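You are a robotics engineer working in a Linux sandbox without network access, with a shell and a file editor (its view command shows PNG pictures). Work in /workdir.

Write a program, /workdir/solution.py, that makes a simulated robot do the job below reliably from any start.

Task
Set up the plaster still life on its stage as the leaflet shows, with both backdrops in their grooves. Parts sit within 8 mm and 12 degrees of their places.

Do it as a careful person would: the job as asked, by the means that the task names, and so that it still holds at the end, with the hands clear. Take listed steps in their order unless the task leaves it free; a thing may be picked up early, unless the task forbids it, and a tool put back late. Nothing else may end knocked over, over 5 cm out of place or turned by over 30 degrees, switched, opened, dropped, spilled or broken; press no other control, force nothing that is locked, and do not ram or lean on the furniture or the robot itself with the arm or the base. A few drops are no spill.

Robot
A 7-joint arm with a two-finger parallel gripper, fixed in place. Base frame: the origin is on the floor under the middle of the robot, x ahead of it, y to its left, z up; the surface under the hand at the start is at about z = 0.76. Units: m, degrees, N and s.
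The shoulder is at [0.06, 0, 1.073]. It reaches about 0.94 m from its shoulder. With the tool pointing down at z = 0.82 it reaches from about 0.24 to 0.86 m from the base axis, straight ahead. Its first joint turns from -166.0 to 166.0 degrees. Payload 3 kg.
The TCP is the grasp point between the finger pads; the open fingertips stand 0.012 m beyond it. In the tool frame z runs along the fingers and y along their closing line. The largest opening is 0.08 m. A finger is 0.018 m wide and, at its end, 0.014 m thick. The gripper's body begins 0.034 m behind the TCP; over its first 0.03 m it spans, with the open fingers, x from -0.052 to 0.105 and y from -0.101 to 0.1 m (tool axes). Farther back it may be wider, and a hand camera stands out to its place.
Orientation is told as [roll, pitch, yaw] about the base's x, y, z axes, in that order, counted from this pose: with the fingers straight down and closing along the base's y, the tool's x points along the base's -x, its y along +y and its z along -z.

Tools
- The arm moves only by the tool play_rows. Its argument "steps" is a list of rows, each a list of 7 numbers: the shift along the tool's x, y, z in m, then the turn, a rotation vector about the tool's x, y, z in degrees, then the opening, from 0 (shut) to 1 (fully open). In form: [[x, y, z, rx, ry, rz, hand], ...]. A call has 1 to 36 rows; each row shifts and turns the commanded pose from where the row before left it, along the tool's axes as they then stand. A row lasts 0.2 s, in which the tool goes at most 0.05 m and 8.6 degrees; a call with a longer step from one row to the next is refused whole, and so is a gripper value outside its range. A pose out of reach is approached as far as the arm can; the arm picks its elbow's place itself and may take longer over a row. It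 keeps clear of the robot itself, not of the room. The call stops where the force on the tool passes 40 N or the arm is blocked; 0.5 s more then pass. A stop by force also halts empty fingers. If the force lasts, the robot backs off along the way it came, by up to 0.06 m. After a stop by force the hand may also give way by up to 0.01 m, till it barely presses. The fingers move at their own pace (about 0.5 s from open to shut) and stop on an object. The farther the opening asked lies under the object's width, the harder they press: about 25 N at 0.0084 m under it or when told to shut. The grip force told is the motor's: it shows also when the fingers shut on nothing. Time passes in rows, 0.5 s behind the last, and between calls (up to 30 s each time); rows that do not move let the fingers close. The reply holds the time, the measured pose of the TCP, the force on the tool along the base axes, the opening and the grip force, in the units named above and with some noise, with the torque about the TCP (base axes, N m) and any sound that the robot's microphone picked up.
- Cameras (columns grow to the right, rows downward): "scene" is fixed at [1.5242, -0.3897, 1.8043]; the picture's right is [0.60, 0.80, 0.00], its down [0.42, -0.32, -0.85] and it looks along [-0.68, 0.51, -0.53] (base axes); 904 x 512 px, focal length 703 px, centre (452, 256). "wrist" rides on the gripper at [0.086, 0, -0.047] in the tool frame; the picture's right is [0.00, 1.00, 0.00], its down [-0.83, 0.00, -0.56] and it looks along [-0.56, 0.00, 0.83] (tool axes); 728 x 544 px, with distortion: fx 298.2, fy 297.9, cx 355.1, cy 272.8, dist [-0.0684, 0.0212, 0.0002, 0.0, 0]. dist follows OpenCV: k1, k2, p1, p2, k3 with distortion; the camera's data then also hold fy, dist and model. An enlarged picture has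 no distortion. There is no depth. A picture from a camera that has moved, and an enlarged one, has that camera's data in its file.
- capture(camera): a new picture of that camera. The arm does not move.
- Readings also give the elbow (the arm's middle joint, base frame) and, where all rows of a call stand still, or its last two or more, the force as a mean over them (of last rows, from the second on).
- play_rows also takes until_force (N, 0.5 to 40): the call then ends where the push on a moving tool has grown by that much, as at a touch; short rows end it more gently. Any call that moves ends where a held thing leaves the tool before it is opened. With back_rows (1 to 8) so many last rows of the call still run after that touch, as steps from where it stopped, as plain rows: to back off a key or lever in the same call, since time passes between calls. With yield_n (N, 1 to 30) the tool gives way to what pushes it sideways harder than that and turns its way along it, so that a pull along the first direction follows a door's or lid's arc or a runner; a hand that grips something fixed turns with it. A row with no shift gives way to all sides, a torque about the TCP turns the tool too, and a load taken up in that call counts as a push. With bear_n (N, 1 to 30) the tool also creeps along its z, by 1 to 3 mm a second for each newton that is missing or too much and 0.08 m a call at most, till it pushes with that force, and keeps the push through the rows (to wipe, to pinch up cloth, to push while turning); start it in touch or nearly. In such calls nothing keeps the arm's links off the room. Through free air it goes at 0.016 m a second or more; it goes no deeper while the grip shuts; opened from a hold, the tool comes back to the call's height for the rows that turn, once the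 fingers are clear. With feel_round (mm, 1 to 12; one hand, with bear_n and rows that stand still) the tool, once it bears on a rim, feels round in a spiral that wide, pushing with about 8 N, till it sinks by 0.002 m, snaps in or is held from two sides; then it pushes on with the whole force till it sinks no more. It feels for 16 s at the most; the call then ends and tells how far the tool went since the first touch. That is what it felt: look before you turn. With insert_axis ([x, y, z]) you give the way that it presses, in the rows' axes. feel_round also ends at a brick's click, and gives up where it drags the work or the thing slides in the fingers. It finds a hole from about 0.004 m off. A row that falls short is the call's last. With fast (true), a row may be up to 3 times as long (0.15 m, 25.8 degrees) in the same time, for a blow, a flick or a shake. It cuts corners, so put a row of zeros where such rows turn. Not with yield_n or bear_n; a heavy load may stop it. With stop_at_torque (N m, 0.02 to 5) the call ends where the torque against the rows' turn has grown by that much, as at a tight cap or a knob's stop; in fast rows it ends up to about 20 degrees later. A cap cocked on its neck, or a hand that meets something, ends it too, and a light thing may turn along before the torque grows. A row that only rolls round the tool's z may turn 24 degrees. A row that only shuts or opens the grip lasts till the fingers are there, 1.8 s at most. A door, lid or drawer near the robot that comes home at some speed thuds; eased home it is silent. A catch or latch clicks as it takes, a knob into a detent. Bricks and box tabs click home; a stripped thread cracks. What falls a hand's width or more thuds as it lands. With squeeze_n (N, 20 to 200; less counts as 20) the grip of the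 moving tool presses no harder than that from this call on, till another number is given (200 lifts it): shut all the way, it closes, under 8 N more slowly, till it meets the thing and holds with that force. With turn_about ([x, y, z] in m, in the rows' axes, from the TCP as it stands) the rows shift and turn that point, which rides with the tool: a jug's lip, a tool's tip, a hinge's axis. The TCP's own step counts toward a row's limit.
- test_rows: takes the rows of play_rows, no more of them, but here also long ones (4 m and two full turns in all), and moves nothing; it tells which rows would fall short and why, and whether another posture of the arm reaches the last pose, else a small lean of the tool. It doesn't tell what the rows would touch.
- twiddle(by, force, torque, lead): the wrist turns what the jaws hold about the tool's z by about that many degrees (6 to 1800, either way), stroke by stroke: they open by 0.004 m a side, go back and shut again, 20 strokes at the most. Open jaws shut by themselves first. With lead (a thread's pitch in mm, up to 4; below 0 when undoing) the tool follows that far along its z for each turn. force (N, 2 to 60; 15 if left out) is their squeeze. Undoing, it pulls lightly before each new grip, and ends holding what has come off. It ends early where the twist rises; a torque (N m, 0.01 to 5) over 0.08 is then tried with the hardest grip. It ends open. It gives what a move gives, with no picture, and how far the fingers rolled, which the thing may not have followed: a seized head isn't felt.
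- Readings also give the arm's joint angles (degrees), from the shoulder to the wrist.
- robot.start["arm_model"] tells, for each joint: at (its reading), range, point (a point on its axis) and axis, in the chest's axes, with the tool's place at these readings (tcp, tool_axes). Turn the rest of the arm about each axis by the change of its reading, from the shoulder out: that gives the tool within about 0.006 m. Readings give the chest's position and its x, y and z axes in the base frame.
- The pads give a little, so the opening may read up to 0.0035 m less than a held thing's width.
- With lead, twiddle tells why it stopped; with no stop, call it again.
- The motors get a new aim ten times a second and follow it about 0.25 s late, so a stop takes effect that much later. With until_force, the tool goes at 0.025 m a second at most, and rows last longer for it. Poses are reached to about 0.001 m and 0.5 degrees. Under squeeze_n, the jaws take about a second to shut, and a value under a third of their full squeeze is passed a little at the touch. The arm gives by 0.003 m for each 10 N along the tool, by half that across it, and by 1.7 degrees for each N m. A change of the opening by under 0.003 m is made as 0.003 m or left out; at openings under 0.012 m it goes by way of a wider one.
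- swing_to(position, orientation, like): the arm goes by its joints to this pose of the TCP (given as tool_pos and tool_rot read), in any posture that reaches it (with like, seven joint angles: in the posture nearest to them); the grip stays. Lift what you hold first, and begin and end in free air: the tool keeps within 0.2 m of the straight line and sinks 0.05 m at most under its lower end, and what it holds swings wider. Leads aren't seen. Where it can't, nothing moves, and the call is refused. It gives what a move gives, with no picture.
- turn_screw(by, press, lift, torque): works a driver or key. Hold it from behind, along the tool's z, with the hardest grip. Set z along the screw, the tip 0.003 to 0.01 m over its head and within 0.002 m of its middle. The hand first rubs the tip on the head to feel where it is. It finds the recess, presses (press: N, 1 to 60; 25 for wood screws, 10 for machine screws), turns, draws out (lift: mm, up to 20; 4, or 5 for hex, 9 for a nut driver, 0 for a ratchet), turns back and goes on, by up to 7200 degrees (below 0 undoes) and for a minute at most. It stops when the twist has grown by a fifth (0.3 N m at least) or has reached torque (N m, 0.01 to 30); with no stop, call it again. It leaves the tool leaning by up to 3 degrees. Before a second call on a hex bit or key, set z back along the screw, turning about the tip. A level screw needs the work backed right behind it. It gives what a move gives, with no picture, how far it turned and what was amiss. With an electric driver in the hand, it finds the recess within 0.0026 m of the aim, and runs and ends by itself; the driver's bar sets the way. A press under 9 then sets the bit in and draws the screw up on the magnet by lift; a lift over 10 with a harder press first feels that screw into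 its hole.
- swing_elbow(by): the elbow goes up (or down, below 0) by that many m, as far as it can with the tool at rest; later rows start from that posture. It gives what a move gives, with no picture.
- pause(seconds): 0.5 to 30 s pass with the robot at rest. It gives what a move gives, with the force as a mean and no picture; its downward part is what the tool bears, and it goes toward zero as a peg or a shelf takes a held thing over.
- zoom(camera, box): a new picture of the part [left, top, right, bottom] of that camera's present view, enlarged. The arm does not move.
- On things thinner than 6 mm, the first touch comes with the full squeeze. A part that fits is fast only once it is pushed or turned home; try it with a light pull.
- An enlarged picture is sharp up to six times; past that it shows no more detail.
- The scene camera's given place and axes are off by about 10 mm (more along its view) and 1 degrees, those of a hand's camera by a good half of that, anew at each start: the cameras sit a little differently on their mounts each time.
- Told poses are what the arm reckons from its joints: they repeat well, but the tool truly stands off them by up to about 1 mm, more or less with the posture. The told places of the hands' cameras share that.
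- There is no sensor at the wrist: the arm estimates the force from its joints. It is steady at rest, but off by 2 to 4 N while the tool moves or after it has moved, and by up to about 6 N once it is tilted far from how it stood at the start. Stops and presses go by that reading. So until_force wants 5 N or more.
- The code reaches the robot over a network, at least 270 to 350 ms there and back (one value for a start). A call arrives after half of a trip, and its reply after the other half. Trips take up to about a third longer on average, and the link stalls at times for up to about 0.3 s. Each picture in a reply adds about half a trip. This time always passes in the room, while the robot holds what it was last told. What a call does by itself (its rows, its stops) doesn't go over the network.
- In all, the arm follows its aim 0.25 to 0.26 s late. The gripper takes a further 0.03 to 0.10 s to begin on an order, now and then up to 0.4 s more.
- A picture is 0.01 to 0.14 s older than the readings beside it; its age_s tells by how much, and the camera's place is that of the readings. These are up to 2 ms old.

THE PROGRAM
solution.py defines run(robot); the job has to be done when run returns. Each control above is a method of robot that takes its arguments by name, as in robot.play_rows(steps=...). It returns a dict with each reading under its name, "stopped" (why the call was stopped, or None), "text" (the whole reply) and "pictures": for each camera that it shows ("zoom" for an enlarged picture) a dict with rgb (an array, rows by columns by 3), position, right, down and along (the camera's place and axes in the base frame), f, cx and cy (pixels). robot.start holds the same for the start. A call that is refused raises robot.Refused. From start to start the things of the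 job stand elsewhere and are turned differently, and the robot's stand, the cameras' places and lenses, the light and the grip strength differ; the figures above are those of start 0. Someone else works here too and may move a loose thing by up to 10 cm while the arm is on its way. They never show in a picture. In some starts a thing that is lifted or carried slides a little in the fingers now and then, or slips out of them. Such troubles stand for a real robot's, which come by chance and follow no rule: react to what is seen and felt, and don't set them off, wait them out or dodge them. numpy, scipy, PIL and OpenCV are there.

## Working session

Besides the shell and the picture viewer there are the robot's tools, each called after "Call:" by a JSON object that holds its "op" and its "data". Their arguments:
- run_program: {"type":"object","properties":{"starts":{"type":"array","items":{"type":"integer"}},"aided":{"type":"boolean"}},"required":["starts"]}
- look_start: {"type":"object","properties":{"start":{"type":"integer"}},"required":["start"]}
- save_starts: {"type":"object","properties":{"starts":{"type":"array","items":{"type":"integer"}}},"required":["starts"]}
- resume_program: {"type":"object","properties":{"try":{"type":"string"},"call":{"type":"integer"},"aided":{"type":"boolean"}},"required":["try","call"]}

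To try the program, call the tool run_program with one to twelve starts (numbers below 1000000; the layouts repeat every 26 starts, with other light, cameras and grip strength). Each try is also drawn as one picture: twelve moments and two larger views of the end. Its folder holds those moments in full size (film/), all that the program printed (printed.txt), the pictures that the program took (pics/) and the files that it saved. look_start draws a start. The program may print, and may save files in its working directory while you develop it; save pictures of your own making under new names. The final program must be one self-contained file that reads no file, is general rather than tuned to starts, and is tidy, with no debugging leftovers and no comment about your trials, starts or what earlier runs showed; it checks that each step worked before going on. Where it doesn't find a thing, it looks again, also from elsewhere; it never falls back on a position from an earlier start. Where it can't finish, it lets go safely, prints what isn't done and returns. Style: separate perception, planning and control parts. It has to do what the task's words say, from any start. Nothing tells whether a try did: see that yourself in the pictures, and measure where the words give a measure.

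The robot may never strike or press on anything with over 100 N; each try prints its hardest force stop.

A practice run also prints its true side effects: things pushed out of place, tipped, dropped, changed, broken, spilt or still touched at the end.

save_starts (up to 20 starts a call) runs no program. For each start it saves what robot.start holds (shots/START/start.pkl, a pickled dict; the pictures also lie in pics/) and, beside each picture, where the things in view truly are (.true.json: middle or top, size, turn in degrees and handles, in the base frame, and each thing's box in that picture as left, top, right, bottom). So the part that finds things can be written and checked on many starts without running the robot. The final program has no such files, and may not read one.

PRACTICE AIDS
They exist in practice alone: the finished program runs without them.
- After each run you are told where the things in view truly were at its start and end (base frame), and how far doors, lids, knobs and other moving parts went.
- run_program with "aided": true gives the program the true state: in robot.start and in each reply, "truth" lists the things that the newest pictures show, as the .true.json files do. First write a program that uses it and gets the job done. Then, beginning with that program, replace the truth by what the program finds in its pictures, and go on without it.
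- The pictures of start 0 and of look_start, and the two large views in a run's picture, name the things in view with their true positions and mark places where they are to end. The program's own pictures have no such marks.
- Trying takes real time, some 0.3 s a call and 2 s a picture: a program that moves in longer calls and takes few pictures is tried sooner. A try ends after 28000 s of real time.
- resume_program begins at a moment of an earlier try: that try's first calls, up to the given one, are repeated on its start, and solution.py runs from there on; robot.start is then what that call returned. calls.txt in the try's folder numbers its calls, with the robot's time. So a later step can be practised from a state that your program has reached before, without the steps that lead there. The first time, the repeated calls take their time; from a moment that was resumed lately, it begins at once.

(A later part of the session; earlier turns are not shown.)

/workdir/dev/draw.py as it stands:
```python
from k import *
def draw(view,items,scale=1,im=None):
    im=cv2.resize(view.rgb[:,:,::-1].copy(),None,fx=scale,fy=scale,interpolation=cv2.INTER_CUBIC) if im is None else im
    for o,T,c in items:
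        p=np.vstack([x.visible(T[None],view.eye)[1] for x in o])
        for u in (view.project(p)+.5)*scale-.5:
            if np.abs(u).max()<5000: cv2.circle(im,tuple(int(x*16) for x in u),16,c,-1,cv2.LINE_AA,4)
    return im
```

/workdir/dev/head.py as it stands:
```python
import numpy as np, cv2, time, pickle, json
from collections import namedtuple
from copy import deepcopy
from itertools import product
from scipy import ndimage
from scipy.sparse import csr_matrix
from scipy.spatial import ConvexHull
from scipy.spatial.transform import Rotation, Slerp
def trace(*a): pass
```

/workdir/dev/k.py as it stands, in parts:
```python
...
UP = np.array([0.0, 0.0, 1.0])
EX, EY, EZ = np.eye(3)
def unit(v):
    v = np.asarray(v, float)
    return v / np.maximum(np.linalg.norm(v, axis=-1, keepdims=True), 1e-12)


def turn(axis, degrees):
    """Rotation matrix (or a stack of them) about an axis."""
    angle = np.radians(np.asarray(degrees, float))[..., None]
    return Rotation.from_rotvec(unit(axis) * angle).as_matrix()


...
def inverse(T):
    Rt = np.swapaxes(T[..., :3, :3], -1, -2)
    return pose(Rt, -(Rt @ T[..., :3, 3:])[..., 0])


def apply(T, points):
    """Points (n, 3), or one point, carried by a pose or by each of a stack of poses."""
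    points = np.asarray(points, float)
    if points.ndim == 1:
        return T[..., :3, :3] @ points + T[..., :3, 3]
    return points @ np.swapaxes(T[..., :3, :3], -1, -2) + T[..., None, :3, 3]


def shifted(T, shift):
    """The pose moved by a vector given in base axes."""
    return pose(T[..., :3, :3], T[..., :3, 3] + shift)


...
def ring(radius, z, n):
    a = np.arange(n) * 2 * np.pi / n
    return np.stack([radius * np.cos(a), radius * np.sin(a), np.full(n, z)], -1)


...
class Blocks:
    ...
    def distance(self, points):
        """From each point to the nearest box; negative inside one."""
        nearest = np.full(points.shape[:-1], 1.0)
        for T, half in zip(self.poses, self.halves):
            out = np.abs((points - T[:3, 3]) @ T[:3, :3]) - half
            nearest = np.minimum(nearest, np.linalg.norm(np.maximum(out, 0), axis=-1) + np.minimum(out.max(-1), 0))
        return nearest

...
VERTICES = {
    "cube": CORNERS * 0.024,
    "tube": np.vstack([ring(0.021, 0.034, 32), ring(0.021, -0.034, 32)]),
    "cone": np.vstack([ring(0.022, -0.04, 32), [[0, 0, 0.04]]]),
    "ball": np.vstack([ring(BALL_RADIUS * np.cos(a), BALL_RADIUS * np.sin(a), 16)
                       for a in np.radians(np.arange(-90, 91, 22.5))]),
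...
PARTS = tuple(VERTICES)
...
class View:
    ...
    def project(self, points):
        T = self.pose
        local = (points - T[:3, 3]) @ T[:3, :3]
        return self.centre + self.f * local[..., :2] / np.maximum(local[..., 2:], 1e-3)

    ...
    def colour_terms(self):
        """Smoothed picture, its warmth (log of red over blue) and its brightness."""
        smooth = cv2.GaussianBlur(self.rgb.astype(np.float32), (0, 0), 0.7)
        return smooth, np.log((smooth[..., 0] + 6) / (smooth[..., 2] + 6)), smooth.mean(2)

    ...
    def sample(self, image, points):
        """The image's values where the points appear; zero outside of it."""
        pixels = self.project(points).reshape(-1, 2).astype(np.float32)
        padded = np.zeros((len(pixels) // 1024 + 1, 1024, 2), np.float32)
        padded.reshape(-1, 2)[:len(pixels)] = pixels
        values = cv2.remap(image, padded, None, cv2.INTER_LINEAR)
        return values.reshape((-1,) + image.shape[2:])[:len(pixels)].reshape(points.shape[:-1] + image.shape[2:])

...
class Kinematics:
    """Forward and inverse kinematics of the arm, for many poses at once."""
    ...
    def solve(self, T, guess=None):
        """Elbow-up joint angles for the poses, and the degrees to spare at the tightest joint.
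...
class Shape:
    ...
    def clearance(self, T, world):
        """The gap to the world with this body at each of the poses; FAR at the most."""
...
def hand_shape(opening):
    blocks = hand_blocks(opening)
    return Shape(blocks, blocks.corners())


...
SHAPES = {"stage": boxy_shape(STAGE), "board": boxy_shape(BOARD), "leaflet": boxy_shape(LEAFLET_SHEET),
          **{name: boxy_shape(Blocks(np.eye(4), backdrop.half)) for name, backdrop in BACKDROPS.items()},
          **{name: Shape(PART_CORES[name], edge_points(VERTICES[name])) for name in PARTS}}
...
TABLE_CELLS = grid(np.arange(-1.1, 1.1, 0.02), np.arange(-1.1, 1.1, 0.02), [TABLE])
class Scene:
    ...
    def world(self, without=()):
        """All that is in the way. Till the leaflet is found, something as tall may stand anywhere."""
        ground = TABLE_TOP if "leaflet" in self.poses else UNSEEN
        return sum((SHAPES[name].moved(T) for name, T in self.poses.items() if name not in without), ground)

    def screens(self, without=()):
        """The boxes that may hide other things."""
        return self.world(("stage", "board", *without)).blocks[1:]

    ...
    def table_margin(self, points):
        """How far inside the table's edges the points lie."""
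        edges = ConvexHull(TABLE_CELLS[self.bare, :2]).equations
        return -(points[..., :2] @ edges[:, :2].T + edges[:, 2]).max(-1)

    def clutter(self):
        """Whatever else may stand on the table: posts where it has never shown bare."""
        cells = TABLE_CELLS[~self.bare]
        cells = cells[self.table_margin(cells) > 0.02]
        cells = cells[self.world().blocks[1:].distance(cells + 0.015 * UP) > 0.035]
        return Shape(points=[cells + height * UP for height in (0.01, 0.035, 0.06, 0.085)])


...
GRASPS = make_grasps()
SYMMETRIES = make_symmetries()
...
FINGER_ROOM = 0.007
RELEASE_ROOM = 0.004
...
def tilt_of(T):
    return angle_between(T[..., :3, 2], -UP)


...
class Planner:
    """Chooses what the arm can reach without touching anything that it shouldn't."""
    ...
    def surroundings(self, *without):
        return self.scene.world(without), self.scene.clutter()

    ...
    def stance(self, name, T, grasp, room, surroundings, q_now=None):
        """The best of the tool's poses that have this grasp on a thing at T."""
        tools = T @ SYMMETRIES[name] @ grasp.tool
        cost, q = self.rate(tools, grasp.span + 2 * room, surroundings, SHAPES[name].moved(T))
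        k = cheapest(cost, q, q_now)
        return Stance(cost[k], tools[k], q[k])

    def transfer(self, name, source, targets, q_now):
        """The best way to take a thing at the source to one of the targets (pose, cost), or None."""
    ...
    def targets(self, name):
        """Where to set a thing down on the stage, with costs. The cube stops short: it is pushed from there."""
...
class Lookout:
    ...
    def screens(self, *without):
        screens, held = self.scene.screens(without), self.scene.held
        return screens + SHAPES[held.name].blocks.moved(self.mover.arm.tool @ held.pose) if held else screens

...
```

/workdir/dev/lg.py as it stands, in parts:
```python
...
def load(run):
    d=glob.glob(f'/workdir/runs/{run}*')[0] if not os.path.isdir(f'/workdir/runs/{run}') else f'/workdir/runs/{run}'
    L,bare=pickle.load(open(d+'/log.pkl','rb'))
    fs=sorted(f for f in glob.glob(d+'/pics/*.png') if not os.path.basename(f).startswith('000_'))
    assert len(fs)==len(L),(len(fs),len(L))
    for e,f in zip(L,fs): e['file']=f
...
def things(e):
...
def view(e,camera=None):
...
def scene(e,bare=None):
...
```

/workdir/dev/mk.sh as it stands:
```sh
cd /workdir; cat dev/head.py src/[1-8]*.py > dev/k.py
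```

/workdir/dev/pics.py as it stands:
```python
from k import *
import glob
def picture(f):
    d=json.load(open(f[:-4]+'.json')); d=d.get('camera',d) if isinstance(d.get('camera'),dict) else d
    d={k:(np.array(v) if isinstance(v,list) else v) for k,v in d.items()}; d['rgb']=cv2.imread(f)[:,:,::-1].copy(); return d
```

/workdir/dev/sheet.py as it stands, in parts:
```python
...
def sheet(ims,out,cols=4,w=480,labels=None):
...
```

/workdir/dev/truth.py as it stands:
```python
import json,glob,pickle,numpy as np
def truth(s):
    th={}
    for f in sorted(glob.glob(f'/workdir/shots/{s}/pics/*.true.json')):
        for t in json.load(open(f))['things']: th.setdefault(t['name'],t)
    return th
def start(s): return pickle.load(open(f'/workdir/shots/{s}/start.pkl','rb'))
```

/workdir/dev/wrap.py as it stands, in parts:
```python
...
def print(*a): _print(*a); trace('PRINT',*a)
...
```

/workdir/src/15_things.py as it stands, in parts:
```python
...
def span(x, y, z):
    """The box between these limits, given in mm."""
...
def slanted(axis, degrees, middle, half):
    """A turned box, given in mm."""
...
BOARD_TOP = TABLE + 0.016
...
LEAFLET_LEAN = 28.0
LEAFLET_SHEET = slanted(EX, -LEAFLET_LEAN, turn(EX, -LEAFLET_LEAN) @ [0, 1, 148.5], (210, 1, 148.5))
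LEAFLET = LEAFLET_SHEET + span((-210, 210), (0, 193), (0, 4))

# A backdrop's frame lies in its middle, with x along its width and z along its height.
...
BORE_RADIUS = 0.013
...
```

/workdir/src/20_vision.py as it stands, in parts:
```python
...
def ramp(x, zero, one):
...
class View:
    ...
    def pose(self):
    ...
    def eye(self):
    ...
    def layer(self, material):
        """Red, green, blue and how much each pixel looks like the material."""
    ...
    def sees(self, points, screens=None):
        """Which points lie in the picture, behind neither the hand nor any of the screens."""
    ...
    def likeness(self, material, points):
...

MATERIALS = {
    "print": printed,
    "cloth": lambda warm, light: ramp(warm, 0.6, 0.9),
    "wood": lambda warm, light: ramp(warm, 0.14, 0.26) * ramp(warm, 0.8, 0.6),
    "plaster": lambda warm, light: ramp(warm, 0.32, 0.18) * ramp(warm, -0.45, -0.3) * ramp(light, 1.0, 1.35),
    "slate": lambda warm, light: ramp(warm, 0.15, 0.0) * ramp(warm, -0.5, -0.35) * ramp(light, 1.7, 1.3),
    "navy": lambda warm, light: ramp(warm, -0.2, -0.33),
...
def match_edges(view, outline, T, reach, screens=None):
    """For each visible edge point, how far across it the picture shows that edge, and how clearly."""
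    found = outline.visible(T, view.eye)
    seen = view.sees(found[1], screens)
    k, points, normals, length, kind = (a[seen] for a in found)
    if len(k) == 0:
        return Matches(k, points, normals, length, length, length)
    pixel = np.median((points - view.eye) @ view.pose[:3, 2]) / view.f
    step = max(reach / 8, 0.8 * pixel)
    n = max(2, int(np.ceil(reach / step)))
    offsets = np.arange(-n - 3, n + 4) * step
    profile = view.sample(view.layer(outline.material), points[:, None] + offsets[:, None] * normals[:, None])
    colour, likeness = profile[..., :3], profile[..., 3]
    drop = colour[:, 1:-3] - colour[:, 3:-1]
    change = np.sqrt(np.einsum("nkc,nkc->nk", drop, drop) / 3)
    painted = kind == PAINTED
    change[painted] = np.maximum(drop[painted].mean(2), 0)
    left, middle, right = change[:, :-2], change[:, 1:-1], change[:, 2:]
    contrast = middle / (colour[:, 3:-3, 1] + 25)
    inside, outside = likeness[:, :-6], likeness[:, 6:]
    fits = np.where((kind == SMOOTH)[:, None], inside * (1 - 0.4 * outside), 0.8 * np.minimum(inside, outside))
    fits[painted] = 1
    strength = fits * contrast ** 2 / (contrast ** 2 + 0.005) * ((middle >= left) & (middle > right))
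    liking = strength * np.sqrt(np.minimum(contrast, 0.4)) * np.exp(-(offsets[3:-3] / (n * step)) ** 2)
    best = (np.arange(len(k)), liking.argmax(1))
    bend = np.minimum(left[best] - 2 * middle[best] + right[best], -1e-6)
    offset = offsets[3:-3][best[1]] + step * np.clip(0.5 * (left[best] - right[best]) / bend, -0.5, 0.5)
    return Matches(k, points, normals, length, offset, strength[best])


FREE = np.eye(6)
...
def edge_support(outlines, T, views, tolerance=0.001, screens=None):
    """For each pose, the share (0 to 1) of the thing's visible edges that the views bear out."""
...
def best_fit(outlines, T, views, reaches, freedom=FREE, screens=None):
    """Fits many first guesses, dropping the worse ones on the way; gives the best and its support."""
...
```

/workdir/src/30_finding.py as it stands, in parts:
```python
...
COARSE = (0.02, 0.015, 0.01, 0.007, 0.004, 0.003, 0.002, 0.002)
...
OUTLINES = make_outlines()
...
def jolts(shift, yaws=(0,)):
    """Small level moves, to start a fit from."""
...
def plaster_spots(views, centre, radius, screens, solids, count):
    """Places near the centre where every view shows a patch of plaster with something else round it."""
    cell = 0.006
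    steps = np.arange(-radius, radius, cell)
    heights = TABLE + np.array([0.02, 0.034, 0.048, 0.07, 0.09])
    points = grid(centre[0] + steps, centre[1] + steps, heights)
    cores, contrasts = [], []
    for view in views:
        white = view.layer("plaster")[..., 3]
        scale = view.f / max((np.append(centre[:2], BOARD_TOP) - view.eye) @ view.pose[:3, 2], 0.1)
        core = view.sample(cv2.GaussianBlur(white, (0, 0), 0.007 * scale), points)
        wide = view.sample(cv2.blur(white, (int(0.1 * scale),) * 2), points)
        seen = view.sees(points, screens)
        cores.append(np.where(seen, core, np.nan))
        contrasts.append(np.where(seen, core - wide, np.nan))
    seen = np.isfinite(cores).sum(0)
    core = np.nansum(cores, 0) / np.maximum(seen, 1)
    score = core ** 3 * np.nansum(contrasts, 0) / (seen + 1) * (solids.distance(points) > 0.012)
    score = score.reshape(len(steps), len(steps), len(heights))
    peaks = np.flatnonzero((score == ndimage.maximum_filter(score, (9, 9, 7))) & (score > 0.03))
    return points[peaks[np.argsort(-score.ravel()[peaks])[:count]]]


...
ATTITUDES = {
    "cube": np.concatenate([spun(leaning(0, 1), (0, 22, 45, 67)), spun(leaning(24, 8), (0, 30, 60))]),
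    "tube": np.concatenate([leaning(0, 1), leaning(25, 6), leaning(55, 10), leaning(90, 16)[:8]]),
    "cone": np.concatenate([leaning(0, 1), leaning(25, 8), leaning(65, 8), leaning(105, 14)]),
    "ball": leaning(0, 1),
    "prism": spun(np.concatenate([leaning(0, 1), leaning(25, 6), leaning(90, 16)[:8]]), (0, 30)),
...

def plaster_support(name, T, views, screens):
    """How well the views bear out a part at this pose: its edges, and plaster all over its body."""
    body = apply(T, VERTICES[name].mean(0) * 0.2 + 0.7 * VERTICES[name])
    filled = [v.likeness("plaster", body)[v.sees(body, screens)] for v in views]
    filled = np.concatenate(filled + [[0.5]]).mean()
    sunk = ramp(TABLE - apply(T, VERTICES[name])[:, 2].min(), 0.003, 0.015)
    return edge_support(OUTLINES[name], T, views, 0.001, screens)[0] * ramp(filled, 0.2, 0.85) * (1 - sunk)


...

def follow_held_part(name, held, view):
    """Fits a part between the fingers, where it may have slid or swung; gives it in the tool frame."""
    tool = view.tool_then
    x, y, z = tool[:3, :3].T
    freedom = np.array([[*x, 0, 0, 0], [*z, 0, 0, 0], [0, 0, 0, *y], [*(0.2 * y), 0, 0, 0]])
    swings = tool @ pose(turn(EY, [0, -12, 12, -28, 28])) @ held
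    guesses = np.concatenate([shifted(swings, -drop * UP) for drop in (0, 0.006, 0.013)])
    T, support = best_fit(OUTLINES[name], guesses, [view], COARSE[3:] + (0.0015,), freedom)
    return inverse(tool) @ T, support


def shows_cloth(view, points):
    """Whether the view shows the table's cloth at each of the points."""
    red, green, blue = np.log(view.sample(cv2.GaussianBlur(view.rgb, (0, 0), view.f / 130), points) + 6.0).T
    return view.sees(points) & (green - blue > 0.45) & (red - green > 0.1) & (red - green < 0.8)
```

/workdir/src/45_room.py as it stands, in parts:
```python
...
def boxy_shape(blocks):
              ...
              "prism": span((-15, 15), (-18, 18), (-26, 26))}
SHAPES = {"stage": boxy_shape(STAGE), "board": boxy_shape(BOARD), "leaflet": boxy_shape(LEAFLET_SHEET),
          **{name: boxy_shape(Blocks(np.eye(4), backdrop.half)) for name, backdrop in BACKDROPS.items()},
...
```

View /workdir/dev/s.png

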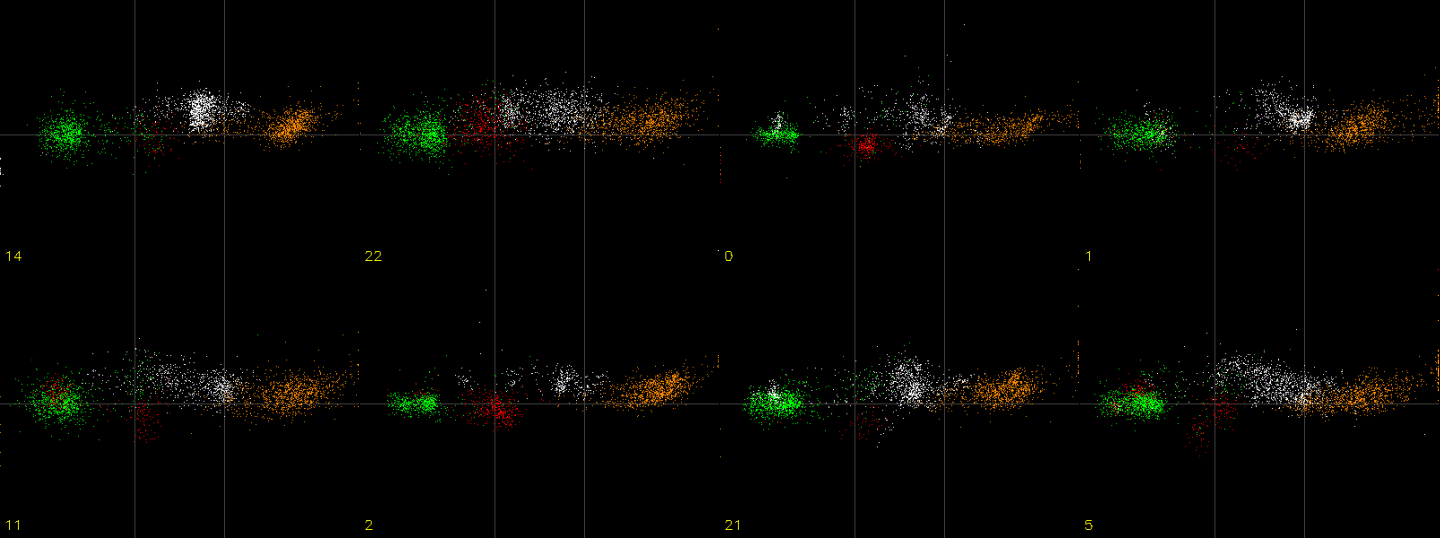

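```bash
cd /workdir/dev; cat > bench.py <<'E'
from lg import *
def sets(pattern):
    """yields (run, kind, entries, bare)"""
    for d in sorted(glob.glob(f'/workdir/runs/{pattern}*')):
        run=os.path.basename(d)
        try: L,b=load(run)
        except Exception as x: print(run,x); continue
        G=[]
        for e in L:
            w=[f for f in e['who'] if f not in('close','wide','call')]
            key=(tuple(w),tuple(sorted(e['poses'])),tuple(np.concatenate([T[:3,3] for T in e['poses'].values()] or [[0]]).round(5)))
            lim=4 if w[1] in('hunt_part','examine_board') else 2
            if G and G[-1][0]==key and w[0]=='views_of' and len(G[-1][1])<lim: G[-1][1].append(e)
            else: G.append((key,[e]))
        for key,es in G: yield run,key[0],es,b
def views(es):
    vs=[view(es[0])]; return vs+[view(e,vs[0].camera) for e in es[1:]]
def truths(es):
    th={}
    for e in es: th.update(things(e))
    return th
def true_scene(es,bare):
    s=scene(es[0],bare)
    for n in PARTS: s.poses.pop(n,None)
    return s
E
python3 - <<'E'
from bench import *
from collections import Counter
print(Counter((k[:2],len(es)) for r,k,es,b in sets('01[23]')))
E
cd ..; python3 - <<'E'
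p='src/20_vision.py'; s=open(p).read()
s=s.replace('''MATERIALS = {
''','''def plaster(warm, light):
    """Light and colourless; in the shade it is dimmer and a little warmer."""
    return ramp(warm, 0.31, 0.2) * ramp(warm, -0.3, -0.2) * ramp(light * np.exp(3.5 * np.clip(warm, -0.15, 0.12)), 0.85, 1.1)


MATERIALS = {
''').replace('''    "plaster": lambda warm, light: ramp(warm, 0.32, 0.18) * ramp(warm, -0.45, -0.3) * ramp(light, 1.0, 1.35),
''','''    "plaster": plaster,
    "lit plaster": lambda warm, light: plaster(warm, light) * (0.4 + 0.6 * ramp(light, 1.2, 1.7)),
''').replace("(1 - 0.4 * outside)","(1 - 0.25 * outside)")
open(p,'w').write(s)
p='src/30_finding.py'; s=open(p).read()
a=s.index('def plaster_support'); b=s.index('def follow_held_part'); c=s.index('def shows_cloth')
s=s[:a]+'''def surface_points(vertices):
    """Points spread over a part's surface, drawn in a little."""
    hull, spread = ConvexHull(vertices), np.random.default_rng(0)
    faces = vertices[hull.simplices]
    areas = np.linalg.norm(np.cross(faces[:, 1] - faces[:, 0], faces[:, 2] - faces[:, 0]), axis=1)
    faces = faces[spread.choice(len(faces), 300, p=areas / areas.sum())]
    points = np.sum(faces * spread.dirichlet([1, 1, 1], len(faces))[..., None], 1)
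    return points - 0.003 * unit(points - points.mean(0))


BODIES = {name: surface_points(vertices) for name, vertices in VERTICES.items()}


def plaster_support(name, T, views, screens, ground):
    """How well a part at this pose is borne out: by its edges, by plaster all over it, and by its resting on something."""
    body = apply(T, BODIES[name])
    filled = np.concatenate([v.likeness("plaster", body)[v.sees(body, screens)] for v in views] + [[0.0]]).mean()
    gap = ground.distance(apply(T, VERTICES[name])).min()
    edges = edge_support(OUTLINES[name], T, views, 0.001, screens)[0]
    return edges * ramp(filled, 0.45, 0.85) * ramp(gap, 0.012, 0.004) * ramp(gap, -0.014, -0.006)


def fit_part_at(name, spot, views, screens, ground):
    """The best pose of this part, lying any way, at a spot of plaster; and its support."""
    R = ATTITUDES[name]
    T, _ = best_fit(OUTLINES[name], pose(R, spot - R @ BODIES[name].mean(0)), views, COARSE, FREE, screens)
    return T, plaster_support(name, T, views, screens, ground)


def find_parts(spots, views, screens, ground):
    """Gives each part the spot that it fits best, no two in one place: {name: (pose, support)}."""
    fits = [(name, *fit_part_at(name, spot, views, screens, ground)) for spot in spots for name in PARTS]
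    found, taken = {}, []
    for name, T, support in sorted(fits, key=lambda fit: -fit[2]):
        middle = apply(T, BODIES[name].mean(0))
        if all(np.linalg.norm(middle - other) > 0.03 for other in taken):
            found.setdefault(name, (T, support))
            taken.append(middle)
    return found


def follow_part(name, T, views, screens, ground, freedom=FREE):
    """Fits a part that should be near this pose; gives its pose and support."""
    T, _ = best_fit(OUTLINES[name], shifted(T, jolts(0.006)[:, :3, 3]), views, COARSE[3:] + (0.0015,), freedom, screens)
    return T, plaster_support(name, T, views, screens, ground)


'''+s[c:]
s=s.replace('view.layer("plaster")[..., 3]','view.layer("lit plaster")[..., 3]')
open(p,'w').write(s)
E
sh dev/mk.sh; cd dev; cat > b_spots.py <<'E'
from bench import *
import sys
part=int(sys.argv[1]); S=[x for x in sets('01[23]') if x[1][1] in('hunt_part','examine_board') and len(x[2])>=3]
seen={}; 
for i,(run,kind,es,bare) in enumerate(S):
    seen[run]=seen.get(run,0)+1
    if seen[run]>3 or i%2!=part: continue
    t0=time.time(); vs=views(es); th=truths(es); sc=true_scene(es,bare)
    scr=sc.screens(['leaflet']); ground=sc.world().blocks
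    v=vs[0]; A=sum(np.eye(3)-np.outer(u.pose[:3,2],u.pose[:3,2]) for u in vs)
    centre=sc.poses['board'][:3,3]
    spots=plaster_spots(vs,centre,.36,scr,ground,40); spots=spots[sc.table_margin(spots)>-.02][:10]
    f=find_parts(spots,vs,scr,ground); o=[]
    for n in PARTS:
        if n not in th: o.append('%s:-(%.2f)'%(n,f[n][1] if n in f else 0)); continue
        c=np.array(th[n]['centre']); vis=np.mean([u.sees(c+ring(.015,0,8),scr).mean() for u in vs]); ds=np.linalg.norm(spots-c,axis=1) if len(spots) else np.ones(1)
        if n in f and np.linalg.norm(f[n][0][:3,3]-c)<.005: o.append('%s %.2f'%(n,f[n][1]))
        else: o.append('%s MISS(v%.1f s%d#%d f%.2f d%d)'%(n,vis,ds.min()*1000,ds.argmin(),f[n][1] if n in f else 0,np.linalg.norm(f[n][0][:3,3]-c)*1000 if n in f else 0))
    print(run[9:],es[0]['call'],len(spots),' '.join(o),'%.0fs'%(time.time()-t0),flush=True)
E
(OMP_NUM_THREADS=1 python3 b_spots.py 0 > o0.txt 2>&1 & OMP_NUM_THREADS=1 python3 b_spots.py 1 > o1.txt 2>&1; wait); sort -n o0.txt o1.txt
```

```text
Counter({(('check_stage', 'carry_to'), 1): 142, (('views_of', 'examine_part'), 2): 135, (('check_held', 'carry_to'), 1): 97, (('calibrate', 'survey'), 1): 70, (('check_part', 'set_part'), 1): 62, (('views_of', 'hunt_part'), 4): 47, (('views_of', 'examine_board'), 2): 45, (('overviews', 'survey'), 1): 36, (('check_part', 'set_down'), 1): 34, (('views_of', 'search_stage'), 2): 22, (('check_stage', 'push_cube'), 1): 20, (('check_part', 'push_cube'), 1): 20, (('views_of', 'examine_board'), 4): 14, (('check_stage', 'bring_stage_near'), 1): 13, (('overviews', 'search_stage'), 1): 12, (('views_of', 'inspect'), 1): 2, (('views_of', 'hunt_part'), 2): 1, (('views_of', 'examine_part'), 1): 1})
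0 17 10 cube 0.76 tube 0.75 cone 0.68 ball 0.80 prism 0.69 15s
0 190 6 cube MISS(v1.0 s191#3 f0.43 d213) tube MISS(v0.0 s401#2 f0.00 d0) cone MISS(v0.0 s505#2 f0.50 d527) ball MISS(v0.0 s230#5 f0.00 d0) prism MISS(v0.0 s288#2 f0.00 d0) 7s
1 17 10 cube 0.66 tube 0.54 cone 0.57 ball 0.75 prism 0.62 16s
2 115 10 cube MISS(v0.0 s221#6 f0.00 d302) tube MISS(v1.0 s75#4 f0.23 d245) cone 0.74 ball 0.82 prism 0.71 14s
2 123 10 cube MISS(v1.0 s206#0 f0.00 d281) tube MISS(v0.2 s23#3 f0.47 d188) cone MISS(v0.0 s168#1 f0.61 d140) ball MISS(v0.2 s3#1 f0.38 d140) prism MISS(v0.0 s267#1 f0.19 d509) 11s
2 17 10 cube 0.66 tube MISS(v0.8 s80#5 f0.10 d125) cone 0.65 ball 0.81 prism 0.71 14s
3 102 10 cube MISS(v0.0 s208#3 f0.00 d627) tube 0.59 cone 0.81 ball MISS(v1.0 s207#1 f0.00 d0) prism 0.68 14s
3 17 10 cube 0.73 tube 0.56 cone 0.80 ball 0.80 prism 0.69 15s
3 78 10 cube 0.81 tube 0.61 cone 0.80 ball MISS(v0.0 s191#3 f0.15 d294) prism 0.66 14s
5 17 10 cube 0.76 tube 0.75 cone 0.66 ball 0.78 prism 0.67 15s
5 210 9 cube MISS(v0.0 s292#2 f0.19 d644) tube MISS(v0.0 s183#2 f0.43 d174) cone 0.69 ball MISS(v0.1 s18#2 f0.02 d195) prism 0.62 12s
6 152 9 cube MISS(v1.0 s28#0 f0.64 d163) tube 0.62 cone MISS(v0.0 s215#2 f0.64 d184) ball MISS(v0.1 s11#2 f0.33 d179) prism MISS(v0.0 s71#5 f0.17 d134) 10s
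6 164 10 cube MISS(v0.1 s56#5 f0.35 d293) tube MISS(v0.0 s117#5 f0.45 d503) cone MISS(v0.1 s25#2 f0.51 d195) ball 0.86 prism 0.70 11s
6 17 10 cube 0.64 tube 0.78 cone 0.71 ball 0.76 prism 0.70 15s
7 101 10 cube 0.70 tube 0.71 cone 0.75 ball 0.83 prism 0.69 14s
7 165 10 cube MISS(v0.0 s154#5 f0.20 d589) tube MISS(v1.0 s92#1 f0.00 d362) cone 0.69 ball 0.78 prism 0.68 14s
7 17 10 cube 0.72 tube 0.68 cone 0.77 ball 0.82 prism 0.65 15s
10 17 10 cube 0.69 tube 0.71 cone 0.65 ball 0.80 prism 0.60 16s
11 150 10 cube MISS(v0.0 s204#1 f0.27 d406) tube MISS(v1.0 s64#6 f0.22 d264) cone 0.61 ball 0.74 prism 0.57 16s
11 162 4 cube MISS(v0.0 s294#0 f0.00 d287) tube MISS(v0.0 s375#0 f0.00 d0) cone MISS(v0.0 s197#1 f0.13 d363) ball MISS(v0.0 s246#0 f0.00 d246) prism MISS(v0.0 s247#3 f0.00 d0) 5s
11 17 10 cube 0.63 tube MISS(v0.8 s134#3 f0.00 d0) cone 0.61 ball 0.76 prism 0.58 15s
14 17 10 cube 0.69 tube MISS(v1.0 s88#5 f0.06 d388) cone 0.53 ball 0.67 prism 0.58 15s
15 17 10 cube 0.79 tube 0.74 cone 0.69 ball 0.88 prism 0.73 15s
18 17 10 cube 0.73 tube MISS(v1.0 s66#2 f0.00 d0) cone 0.80 ball 0.84 prism 0.62 16s
21 118 10 cube MISS(v0.0 s172#5 f0.25 d241) tube MISS(v1.0 s128#0 f0.00 d0) cone 0.62 ball 0.75 prism 0.61 15s
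21 126 10 cube MISS(v1.0 s172#7 f0.22 d183) tube 0.75 cone MISS(v0.0 s48#3 f0.37 d260) ball 0.84 prism 0.67 11s
21 17 10 cube 0.53 tube MISS(v1.0 s124#3 f0.00 d0) cone 0.63 ball 0.65 prism 0.63 14s
22 114 10 cube MISS(v0.2 s56#5 f0.19 d208) tube MISS(v1.0 s106#0 f0.22 d215) cone 0.75 ball 0.72 prism 0.67 13s
22 122 10 cube MISS(v1.0 s189#2 f0.11 d381) tube 0.69 cone MISS(v0.0 s155#3 f0.64 d284) ball 0.70 prism 0.66 11s
22 17 10 cube 0.69 tube MISS(v1.0 s107#1 f0.00 d0) cone 0.72 ball 0.67 prism 0.64 15s
```

```bash
cd /workdir/dev; cat > b_one.py <<'E'
from bench import *
from draw import draw
from sheet import sheet
import sys
ims=[]
for a in sys.argv[1:]:
    r,c,n=a.split(':')
    run,kind,es,bare=[x for x in sets('01[2-9]_start'+r) if x[0].endswith('start'+r) and x[2][0]['call']==int(c)][0]
    vs=views(es); th=truths(es); sc=true_scene(es,bare); scr=sc.screens(['leaflet']); ground=sc.world().blocks
    spots=plaster_spots(vs,sc.poses['board'][:3,3],.36,scr,ground,40); spots=spots[sc.table_margin(spots)>-.02][:10]
    T,s=find_parts(spots,vs,scr,ground)[n]; print(a,T[:3,3].round(3),T[:3,2].round(2),s)
    for v in vs:
        im=draw(v,[(OUTLINES[n],T,(0,0,255))]); u=np.clip(v.project(T[:3,3]).astype(int),[100,75],[im.shape[1]-100,im.shape[0]-75]); ims.append(im[u[1]-75:u[1]+75,u[0]-100:u[0]+100])
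sheet(ims,'s.png',8,200)
E
python3 b_one.py 0:190:cone 0:190:cube 2:123:cone 6:152:cube 6:152:cone 22:122:cone 6:164:cone 6:164:tube
```

```text
0:190:cone [0.424 0.637 0.802] [ 0.96 -0.21 -0.17] 0.5009399967572318
0:190:cube [0.457 0.671 0.787] [0.13 0.13 0.98] 0.42796389042915306
2:123:cone [0.076 0.613 0.786] [-0.84  0.34 -0.42] 0.61449070722998
6:152:cube [0.651 0.249 0.813] [0.54 0.54 0.65] 0.6427838143862581
6:152:cone [0.429 0.263 0.795] [-0.82  0.41 -0.4 ] 0.6410268735072051
22:122:cone [0.051 0.688 0.792] [ 0.96 -0.17 -0.23] 0.6441088090977695
6:164:cone [0.465 0.452 0.777] [ 0.61 -0.72 -0.34] 0.5073808246488738
6:164:tube [0.295 0.383 0.807] [0.28 0.1  0.96] 0.4514642804260285
```

View /workdir/dev/s.png

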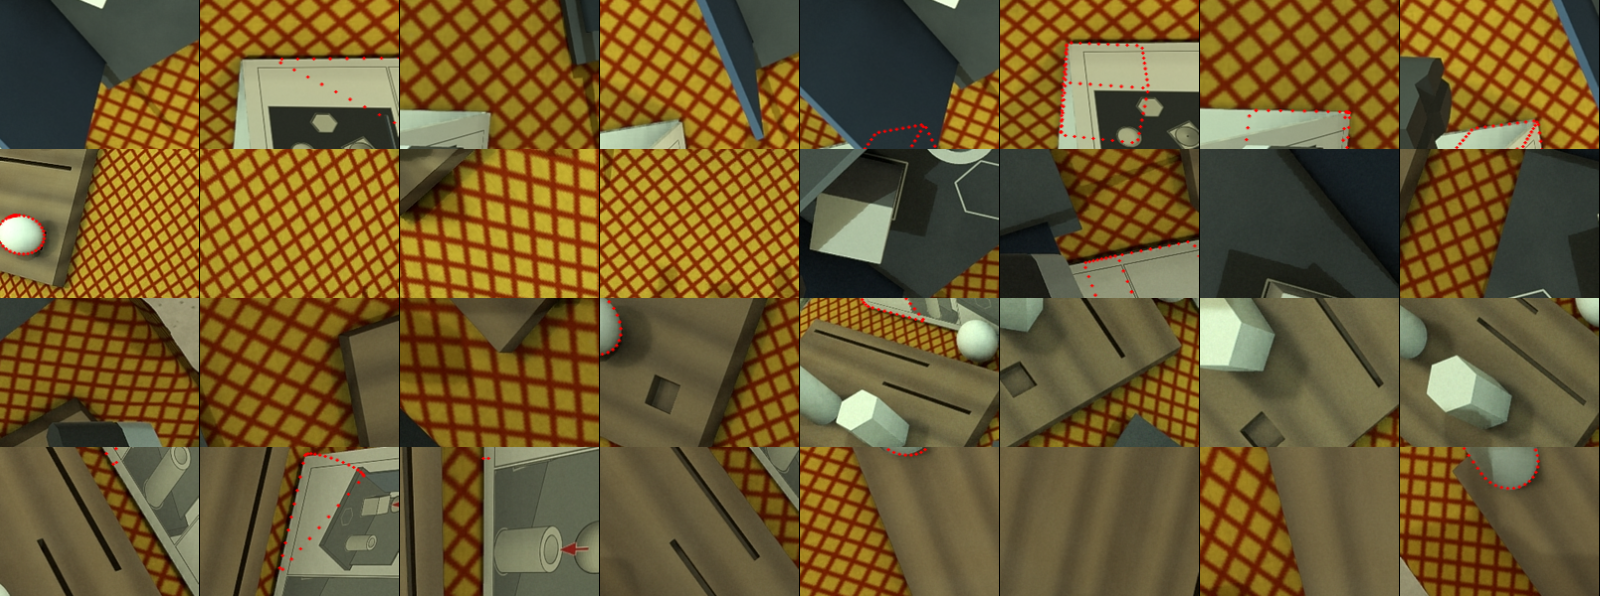

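```bash
cd /workdir; python3 - <<'E'
p='src/15_things.py'; s=open(p).read()
s=s.replace('''LEAFLET = LEAFLET_SHEET + span((-210, 210), (0, 193), (0, 4))
''','''LEAFLET = slanted(EX, -LEAFLET_LEAN, turn(EX, -LEAFLET_LEAN) @ [0, 20, 148.5], (210, 20, 148.5))
''')
open(p,'w').write(s)
p='src/45_room.py'; s=open(p).read()
s=s.replace('boxy_shape(LEAFLET_SHEET)','boxy_shape(LEAFLET)')
open(p,'w').write(s)
p='src/30_finding.py'; s=open(p).read()
s=s.replace('''        white = view.layer("lit plaster")[..., 3]
        scale = view.f / max((np.append(centre[:2], BOARD_TOP) - view.eye) @ view.pose[:3, 2], 0.1)
''','''        scale = view.f / max((np.append(centre[:2], BOARD_TOP) - view.eye) @ view.pose[:3, 2], 0.1)
        bore = cv2.getStructuringElement(cv2.MORPH_ELLIPSE, (int(BORE_RADIUS * scale) * 2 + 3,) * 2)
        white = view.layer("lit plaster")[..., 3]
        white = cv2.morphologyEx(cv2.medianBlur(white, 5), cv2.MORPH_CLOSE, bore)
''')
s=s.replace('''def plaster_support(name, T, views, screens, ground):''','''def sightings(points, views, screens):
    """How many views' worth of the points can be seen."""
    return sum(view.sees(points, screens).mean() for view in views)


def plaster_support(name, T, views, screens, ground):''')
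s=s.replace('''    return T, plaster_support(name, T, views, screens, ground)


def find_parts''','''    seen = sightings(apply(T, BODIES[name]), views, screens)
    return T, plaster_support(name, T, views, screens, ground) * ramp(seen, 0.7, 1.7)


def find_parts''')
open(p,'w').write(s)
E
sh dev/mk.sh; cd dev; sed -i "s/sc.screens(\['leaflet'\])/sc.screens()/" b_spots.py b_one.py;  python3 - <<'E'
s=open('b_spots.py').read()
s=s.replace("""        else: o.append('%s MISS""","""        elif vis<.3 or np.abs(c-centre)[:2].max()>.36: o.append('(%.2f)'%(f[n][1] if n in f else 0))
        else: o.append('%s MISS""").replace("o.append('%s %.2f'%(n,f[n][1]))","o.append('%s %.2f#%d'%(n,f[n][1],ds.argmin()))")
open('b_spots.py','w').write(s)
E
(OMP_NUM_THREADS=1 python3 b_spots.py 0 > o0.txt 2>&1 & OMP_NUM_THREADS=1 python3 b_spots.py 1 > o1.txt 2>&1; wait); sort -n o0.txt o1.txt
```

```text
0 17 10 cube 0.76#2 tube 0.75#4 cone 0.68#3 ball 0.80#0 prism 0.69#1 16s
0 190 4 (0.21) (0.00) (0.00) (0.00) (0.00) 6s
1 17 10 cube 0.66#2 tube 0.53#5 cone 0.57#4 ball 0.75#1 prism 0.62#0 15s
2 115 10 (0.00) tube 0.77#6 cone 0.74#0 ball 0.82#1 prism 0.71#2 14s
2 123 10 (0.00) (0.00) (0.18) (0.22) (0.00) 12s
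2 17 10 cube 0.66#3 tube MISS(v0.8 s120#9 f0.00 d0) cone 0.65#2 ball 0.81#0 prism 0.71#1 14s
3 102 10 (0.00) tube 0.59#2 cone 0.81#0 ball MISS(v1.0 s197#1 f0.00 d0) prism 0.68#1 15s
3 17 10 cube 0.73#2 tube 0.56#3 cone 0.79#1 ball 0.80#0 prism 0.69#4 16s
3 78 10 cube 0.81#1 tube 0.61#2 cone 0.80#0 (0.00) prism 0.66#3 15s
5 17 10 cube 0.76#3 tube 0.75#5 cone 0.66#0 ball 0.78#1 prism 0.67#2 16s
5 210 9 (0.02) (0.00) cone 0.69#1 (0.02) prism 0.62#0 14s
6 152 9 cube 0.57#0 tube 0.62#5 (0.00) (0.00) (0.17) 12s
6 164 10 (0.11) (0.00) (0.00) ball 0.86#0 prism 0.70#1 13s
6 17 10 cube 0.65#2 tube 0.78#4 cone 0.70#0 ball 0.76#1 prism 0.70#3 15s
7 101 10 cube 0.70#3 tube 0.71#4 cone 0.75#0 ball 0.83#1 prism 0.69#2 16s
7 165 10 (0.20) tube 0.76#3 cone 0.69#1 ball 0.78#0 prism 0.68#2 16s
7 17 10 cube 0.72#3 tube 0.68#4 cone 0.77#2 ball 0.82#0 prism 0.65#1 15s
10 17 10 cube 0.69#3 tube 0.71#6 cone 0.65#1 ball 0.80#0 prism 0.60#2 17s
11 150 10 (0.35) tube 0.70#5 cone 0.61#0 ball 0.74#1 prism 0.57#2 16s
11 162 2 (0.00) (0.00) (0.00) (0.00) (0.00) 4s
11 17 10 cube 0.63#4 tube MISS(v0.8 s139#5 f0.00 d0) cone 0.61#0 ball 0.76#1 prism 0.58#2 15s
14 17 10 cube 0.69#3 tube 0.76#2 cone 0.53#4 ball 0.67#1 prism 0.58#0 16s
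15 17 10 cube 0.79#5 tube 0.74#2 cone 0.69#1 ball 0.88#0 prism 0.73#4 15s
18 17 10 cube 0.73#4 tube 0.76#2 cone 0.80#1 ball 0.84#0 prism 0.62#3 16s
21 118 10 (0.09) tube 0.73#2 cone 0.62#0 ball 0.75#1 prism 0.61#3 16s
21 126 10 (0.00) (0.00) (0.10) ball 0.84#1 prism 0.67#2 12s
21 17 10 cube 0.53#1 tube 0.74#2 cone 0.62#0 ball 0.65#4 prism 0.63#3 16s
22 114 10 (0.20) tube 0.79#1 cone 0.75#2 ball 0.72#3 prism 0.67#0 15s
22 122 10 (0.12) tube 0.62#2 (0.00) ball 0.56#1 prism 0.66#0 12s
22 17 10 cube 0.69#3 tube 0.75#2 cone 0.72#0 ball 0.67#4 prism 0.64#1 16s
```

```bash
cd /workdir/dev; cat > b_lik.py <<'E'
from bench import *
from sheet import sheet
import sys
ims=[]
for a in sys.argv[1:]:
    r,c,n=a.split(':')
    run,kind,es,bare=min([x for x in sets('01[2-9]_start'+r) if x[0].endswith('start'+r)],key=lambda x:abs(x[2][0]['call']-int(c)))
    vs=views(es); th=truths(es); c=np.array(th[n]['centre']); print(scene(es[0],bare).table_margin(c),c)
    for v in vs:
        im=v.rgb[:,:,::-1]; r=int(v.f*.06/np.linalg.norm(c-v.eye)); u=np.clip(v.project(c).astype(int),[r,r],[im.shape[1]-r,im.shape[0]-r]); sl=(slice(u[1]-r,u[1]+r),slice(u[0]-r,u[0]+r))
        ims+=[im[sl],(v.layer('plaster')[...,3][sl]*255).astype(np.uint8)]
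        _,w,l=v.colour_terms(); print(v.sees(c[None]),v.sample(w,c[None])-v.camera.neutral,v.sample(l,c[None])/v.camera.level)
sheet(ims,'s.png',8,180)
E
python3 b_lik.py 3:102:ball 11:17:tube 1:17:tube
```

```text
0.16350755735278716 [0.384 0.582 0.782]
[ True] [0.12682393] [1.9468367]
[ True] [0.15716538] [1.2432939]
[ True] [0.1579049] [1.346118]
[ True] [0.13173838] [1.8668804]
0.36910973977937644 [0.561 0.341 0.81 ]
[ True] [0.23656183] [0.05104628]
[ True] [-0.430604] [0.5613283]
[ True] [0.15370351] [0.9386568]
[ True] [-0.05899817] [0.36237583]
0.012999999999999165 [-0.047  0.582  0.78 ]
[ True] [0.00158265] [3.147856]
[ True] [0.01674875] [2.8837788]
[ True] [-0.05654588] [3.315364]
[ True] [0.1241662] [2.7945645]
```

View /workdir/dev/s.png

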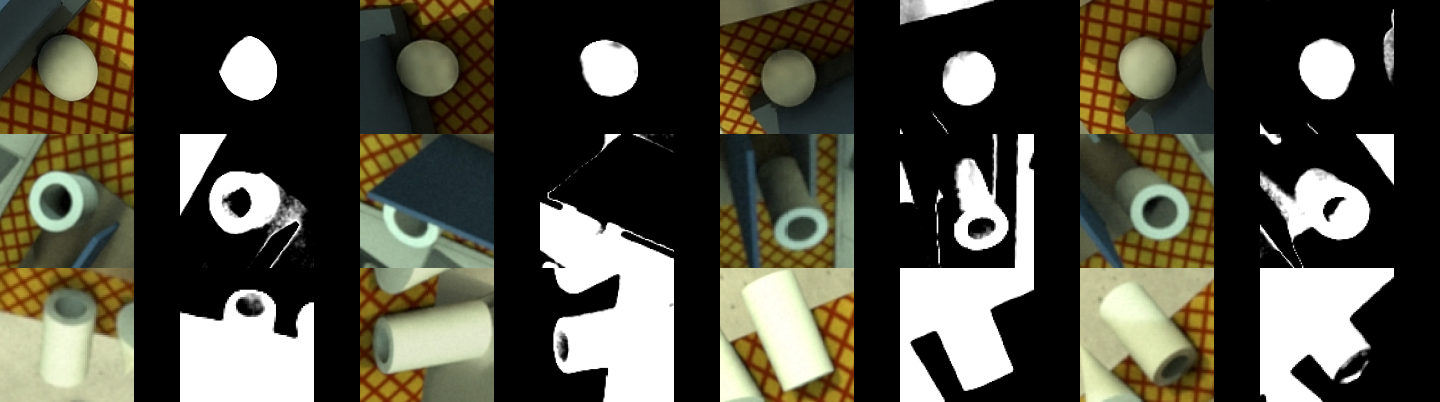

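```bash
cd /workdir/dev; cat > b_rank.py <<'E'
from bench import *
S=[x for x in sets('01[23]') if x[1][1] in('hunt_part','examine_board') and len(x[2])>=3]
seen={}; R=[]
for i,(run,kind,es,bare) in enumerate(S):
    seen[run]=seen.get(run,0)+1
    if seen[run]>3: continue
    vs=views(es); th=truths(es); sc=true_scene(es,bare); scr=sc.screens(); ground=sc.world().blocks; centre=sc.poses['board'][:3,3]
    spots=plaster_spots(vs,centre,.36,scr,ground,60); spots=spots[sc.table_margin(spots)>-.02]
    for n in PARTS:
        if n in th:
            c=np.array(th[n]['centre']); vis=sightings(c+ring(.015,0,8),vs,scr)
            if vis>1.7 and np.abs(c-centre)[:2].max()<.35:
                ds=np.linalg.norm(spots-c,axis=1); k=ds.argmin() if ds.min()<.035 else 99; R.append(k)
                if k>6: print(run,es[0]['call'],n,k,len(spots),round(vis,1),round(ds.min(),3))
print(np.bincount(np.minimum(R,12)))
E
python3 b_rank.py
```

```text
013_start1 17 cone 99 23 4.0 0.04
013_start11 17 tube 14 29 3.0 0.024
013_start11 150 tube 99 28 4.0 0.043
013_start2 17 tube 99 23 3.1 0.042
013_start3 102 ball 11 23 4.0 0.017
013_start6 152 tube 99 9 4.0 0.04
[26 25 24 16 11  3  2  0  0  0  0  1  5]
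```

```bash
cd /workdir/dev; cat > p1.py <<'E'
from lg import *
from truth import start
def planner(run,call):
    L,b=load(run); e=min(L,key=lambda x:abs(x['call']-call)); sc=scene(e,b); K=Kinematics(start(int(run.split('start')[1])%26)); return Planner(K,sc),e
if __name__=='__main__':
    P,e=planner('013_start3',235); sc=P.scene; q=P.kinematics.solve(e['tool'])[0][0]
    ar=P.surroundings('ball')
    for g in GRASPS['ball']:
        t=time.time(); a=P.stance('ball',sc.poses['ball'],g,FINGER_ROOM,ar); b=P.stance('ball',P.targets('ball')[0][0],g,RELEASE_ROOM,ar); print(a.cost,b.cost,time.time()-t)
        T=sc.poses['ball']@SYMMETRIES['ball']@g.tool; c=hand_shape(.058).clearance(T,ar[0]); print(np.sort(c)[-5:],tilt_of(T[c.argmax()]),sc.poses['ball'][:3,2])
    print(apply(inverse(sc.poses['stage']),sc.poses['ball'][:3,3]),apply(inverse(sc.poses['board']),sc.poses['ball'][:3,3]))
    P,e=planner('013_start0',27); sc=P.scene; K=P.kinematics; q=K.solve(e['tool'])[0][0]; n='wide backdrop'
    plan=P.transfer(n,sc.poses[n],P.targets(n),q); print(plan.cost,plan.grasp.tool[:3,3],plan.pick.joints.round())
    del sc.poses[n]; st=P.stance(n,plan.target,plan.grasp,RELEASE_ROOM,P.surroundings(),plan.pick.joints); print(st.joints.round())
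    for h in(0,.024,.06,.1,.14,.18,.22): print(h,K.solve(shifted(st.tool,h*UP),st.joints)[1],K.solve(shifted(plan.pick.tool,h*UP),plan.pick.joints)[1])
E
python3 p1.py
```

```text
inf 3.7276764161427485 4.116946458816528
[0.00011646 0.00244804 0.00341487 0.00457591 0.01075922] 15.000000000000043 [-7.41442014e-16 -7.66432592e-16  1.00000000e+00]
inf 2.5274629525704695 4.019435167312622
[0.00160931 0.00175669 0.00495966 0.00602448 0.01200273] 15.000000000000043 [-7.41442014e-16 -7.66432592e-16  1.00000000e+00]
[-0.14265733 -0.03780524  0.00569279] [ 0.22422483 -0.02369645  0.00769279]
2.537786839606366 [0.    0.    0.052] [ 79.  22.   0. 118.  26.  49.  55.]
[ 35.  63.   0.  49.  21.  63. 101.]
0 [16.7226877] [56.19283901]
0.024 [16.41127497] [56.42491566]
0.06 [14.60274169] [57.26540812]
0.1 [10.06974188] [58.71370224]
0.14 [-12.45818525] [56.86673969]
0.18 [-99.62070512] [55.1239359]
0.22 [-245.35779295] [53.45740112]
```

```bash
cd /workdir/dev; cat > m1.py <<'E'
from lg import *
from sheet import sheet
import sys
ims=[]
for run in sys.argv[1:]:
    L,b=load(run); sc=scene(L[14],b); im=np.zeros((440,440,3),np.uint8)
    px=lambda p:(int((p[0]+.6)*250),int((1.2-p[1])*250))
    for p in TABLE_CELLS[sc.table_margin(TABLE_CELLS)>0]: cv2.circle(im,px(p),2,(60,60,60),-1)
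    for p in TABLE_CELLS[b]: cv2.circle(im,px(p),2,(0,160,255),-1)
    for p in sc.clutter().points: cv2.circle(im,px(p),2,(255,0,255),-1)
    for n,T in sc.poses.items():
        for p in apply(T,SHAPES[n].points): cv2.circle(im,px(p),0,(255,255,255),-1)
    cv2.circle(im,px((0,0)),5,(0,255,0),-1); ims.append(im[:330])
sheet(ims,'s.png',3,440,sys.argv[1:])
E
python3 m1.py 013_start11 013_start1 013_start18 013_start6 013_start0 013_start5
```

```text
(no output)
```

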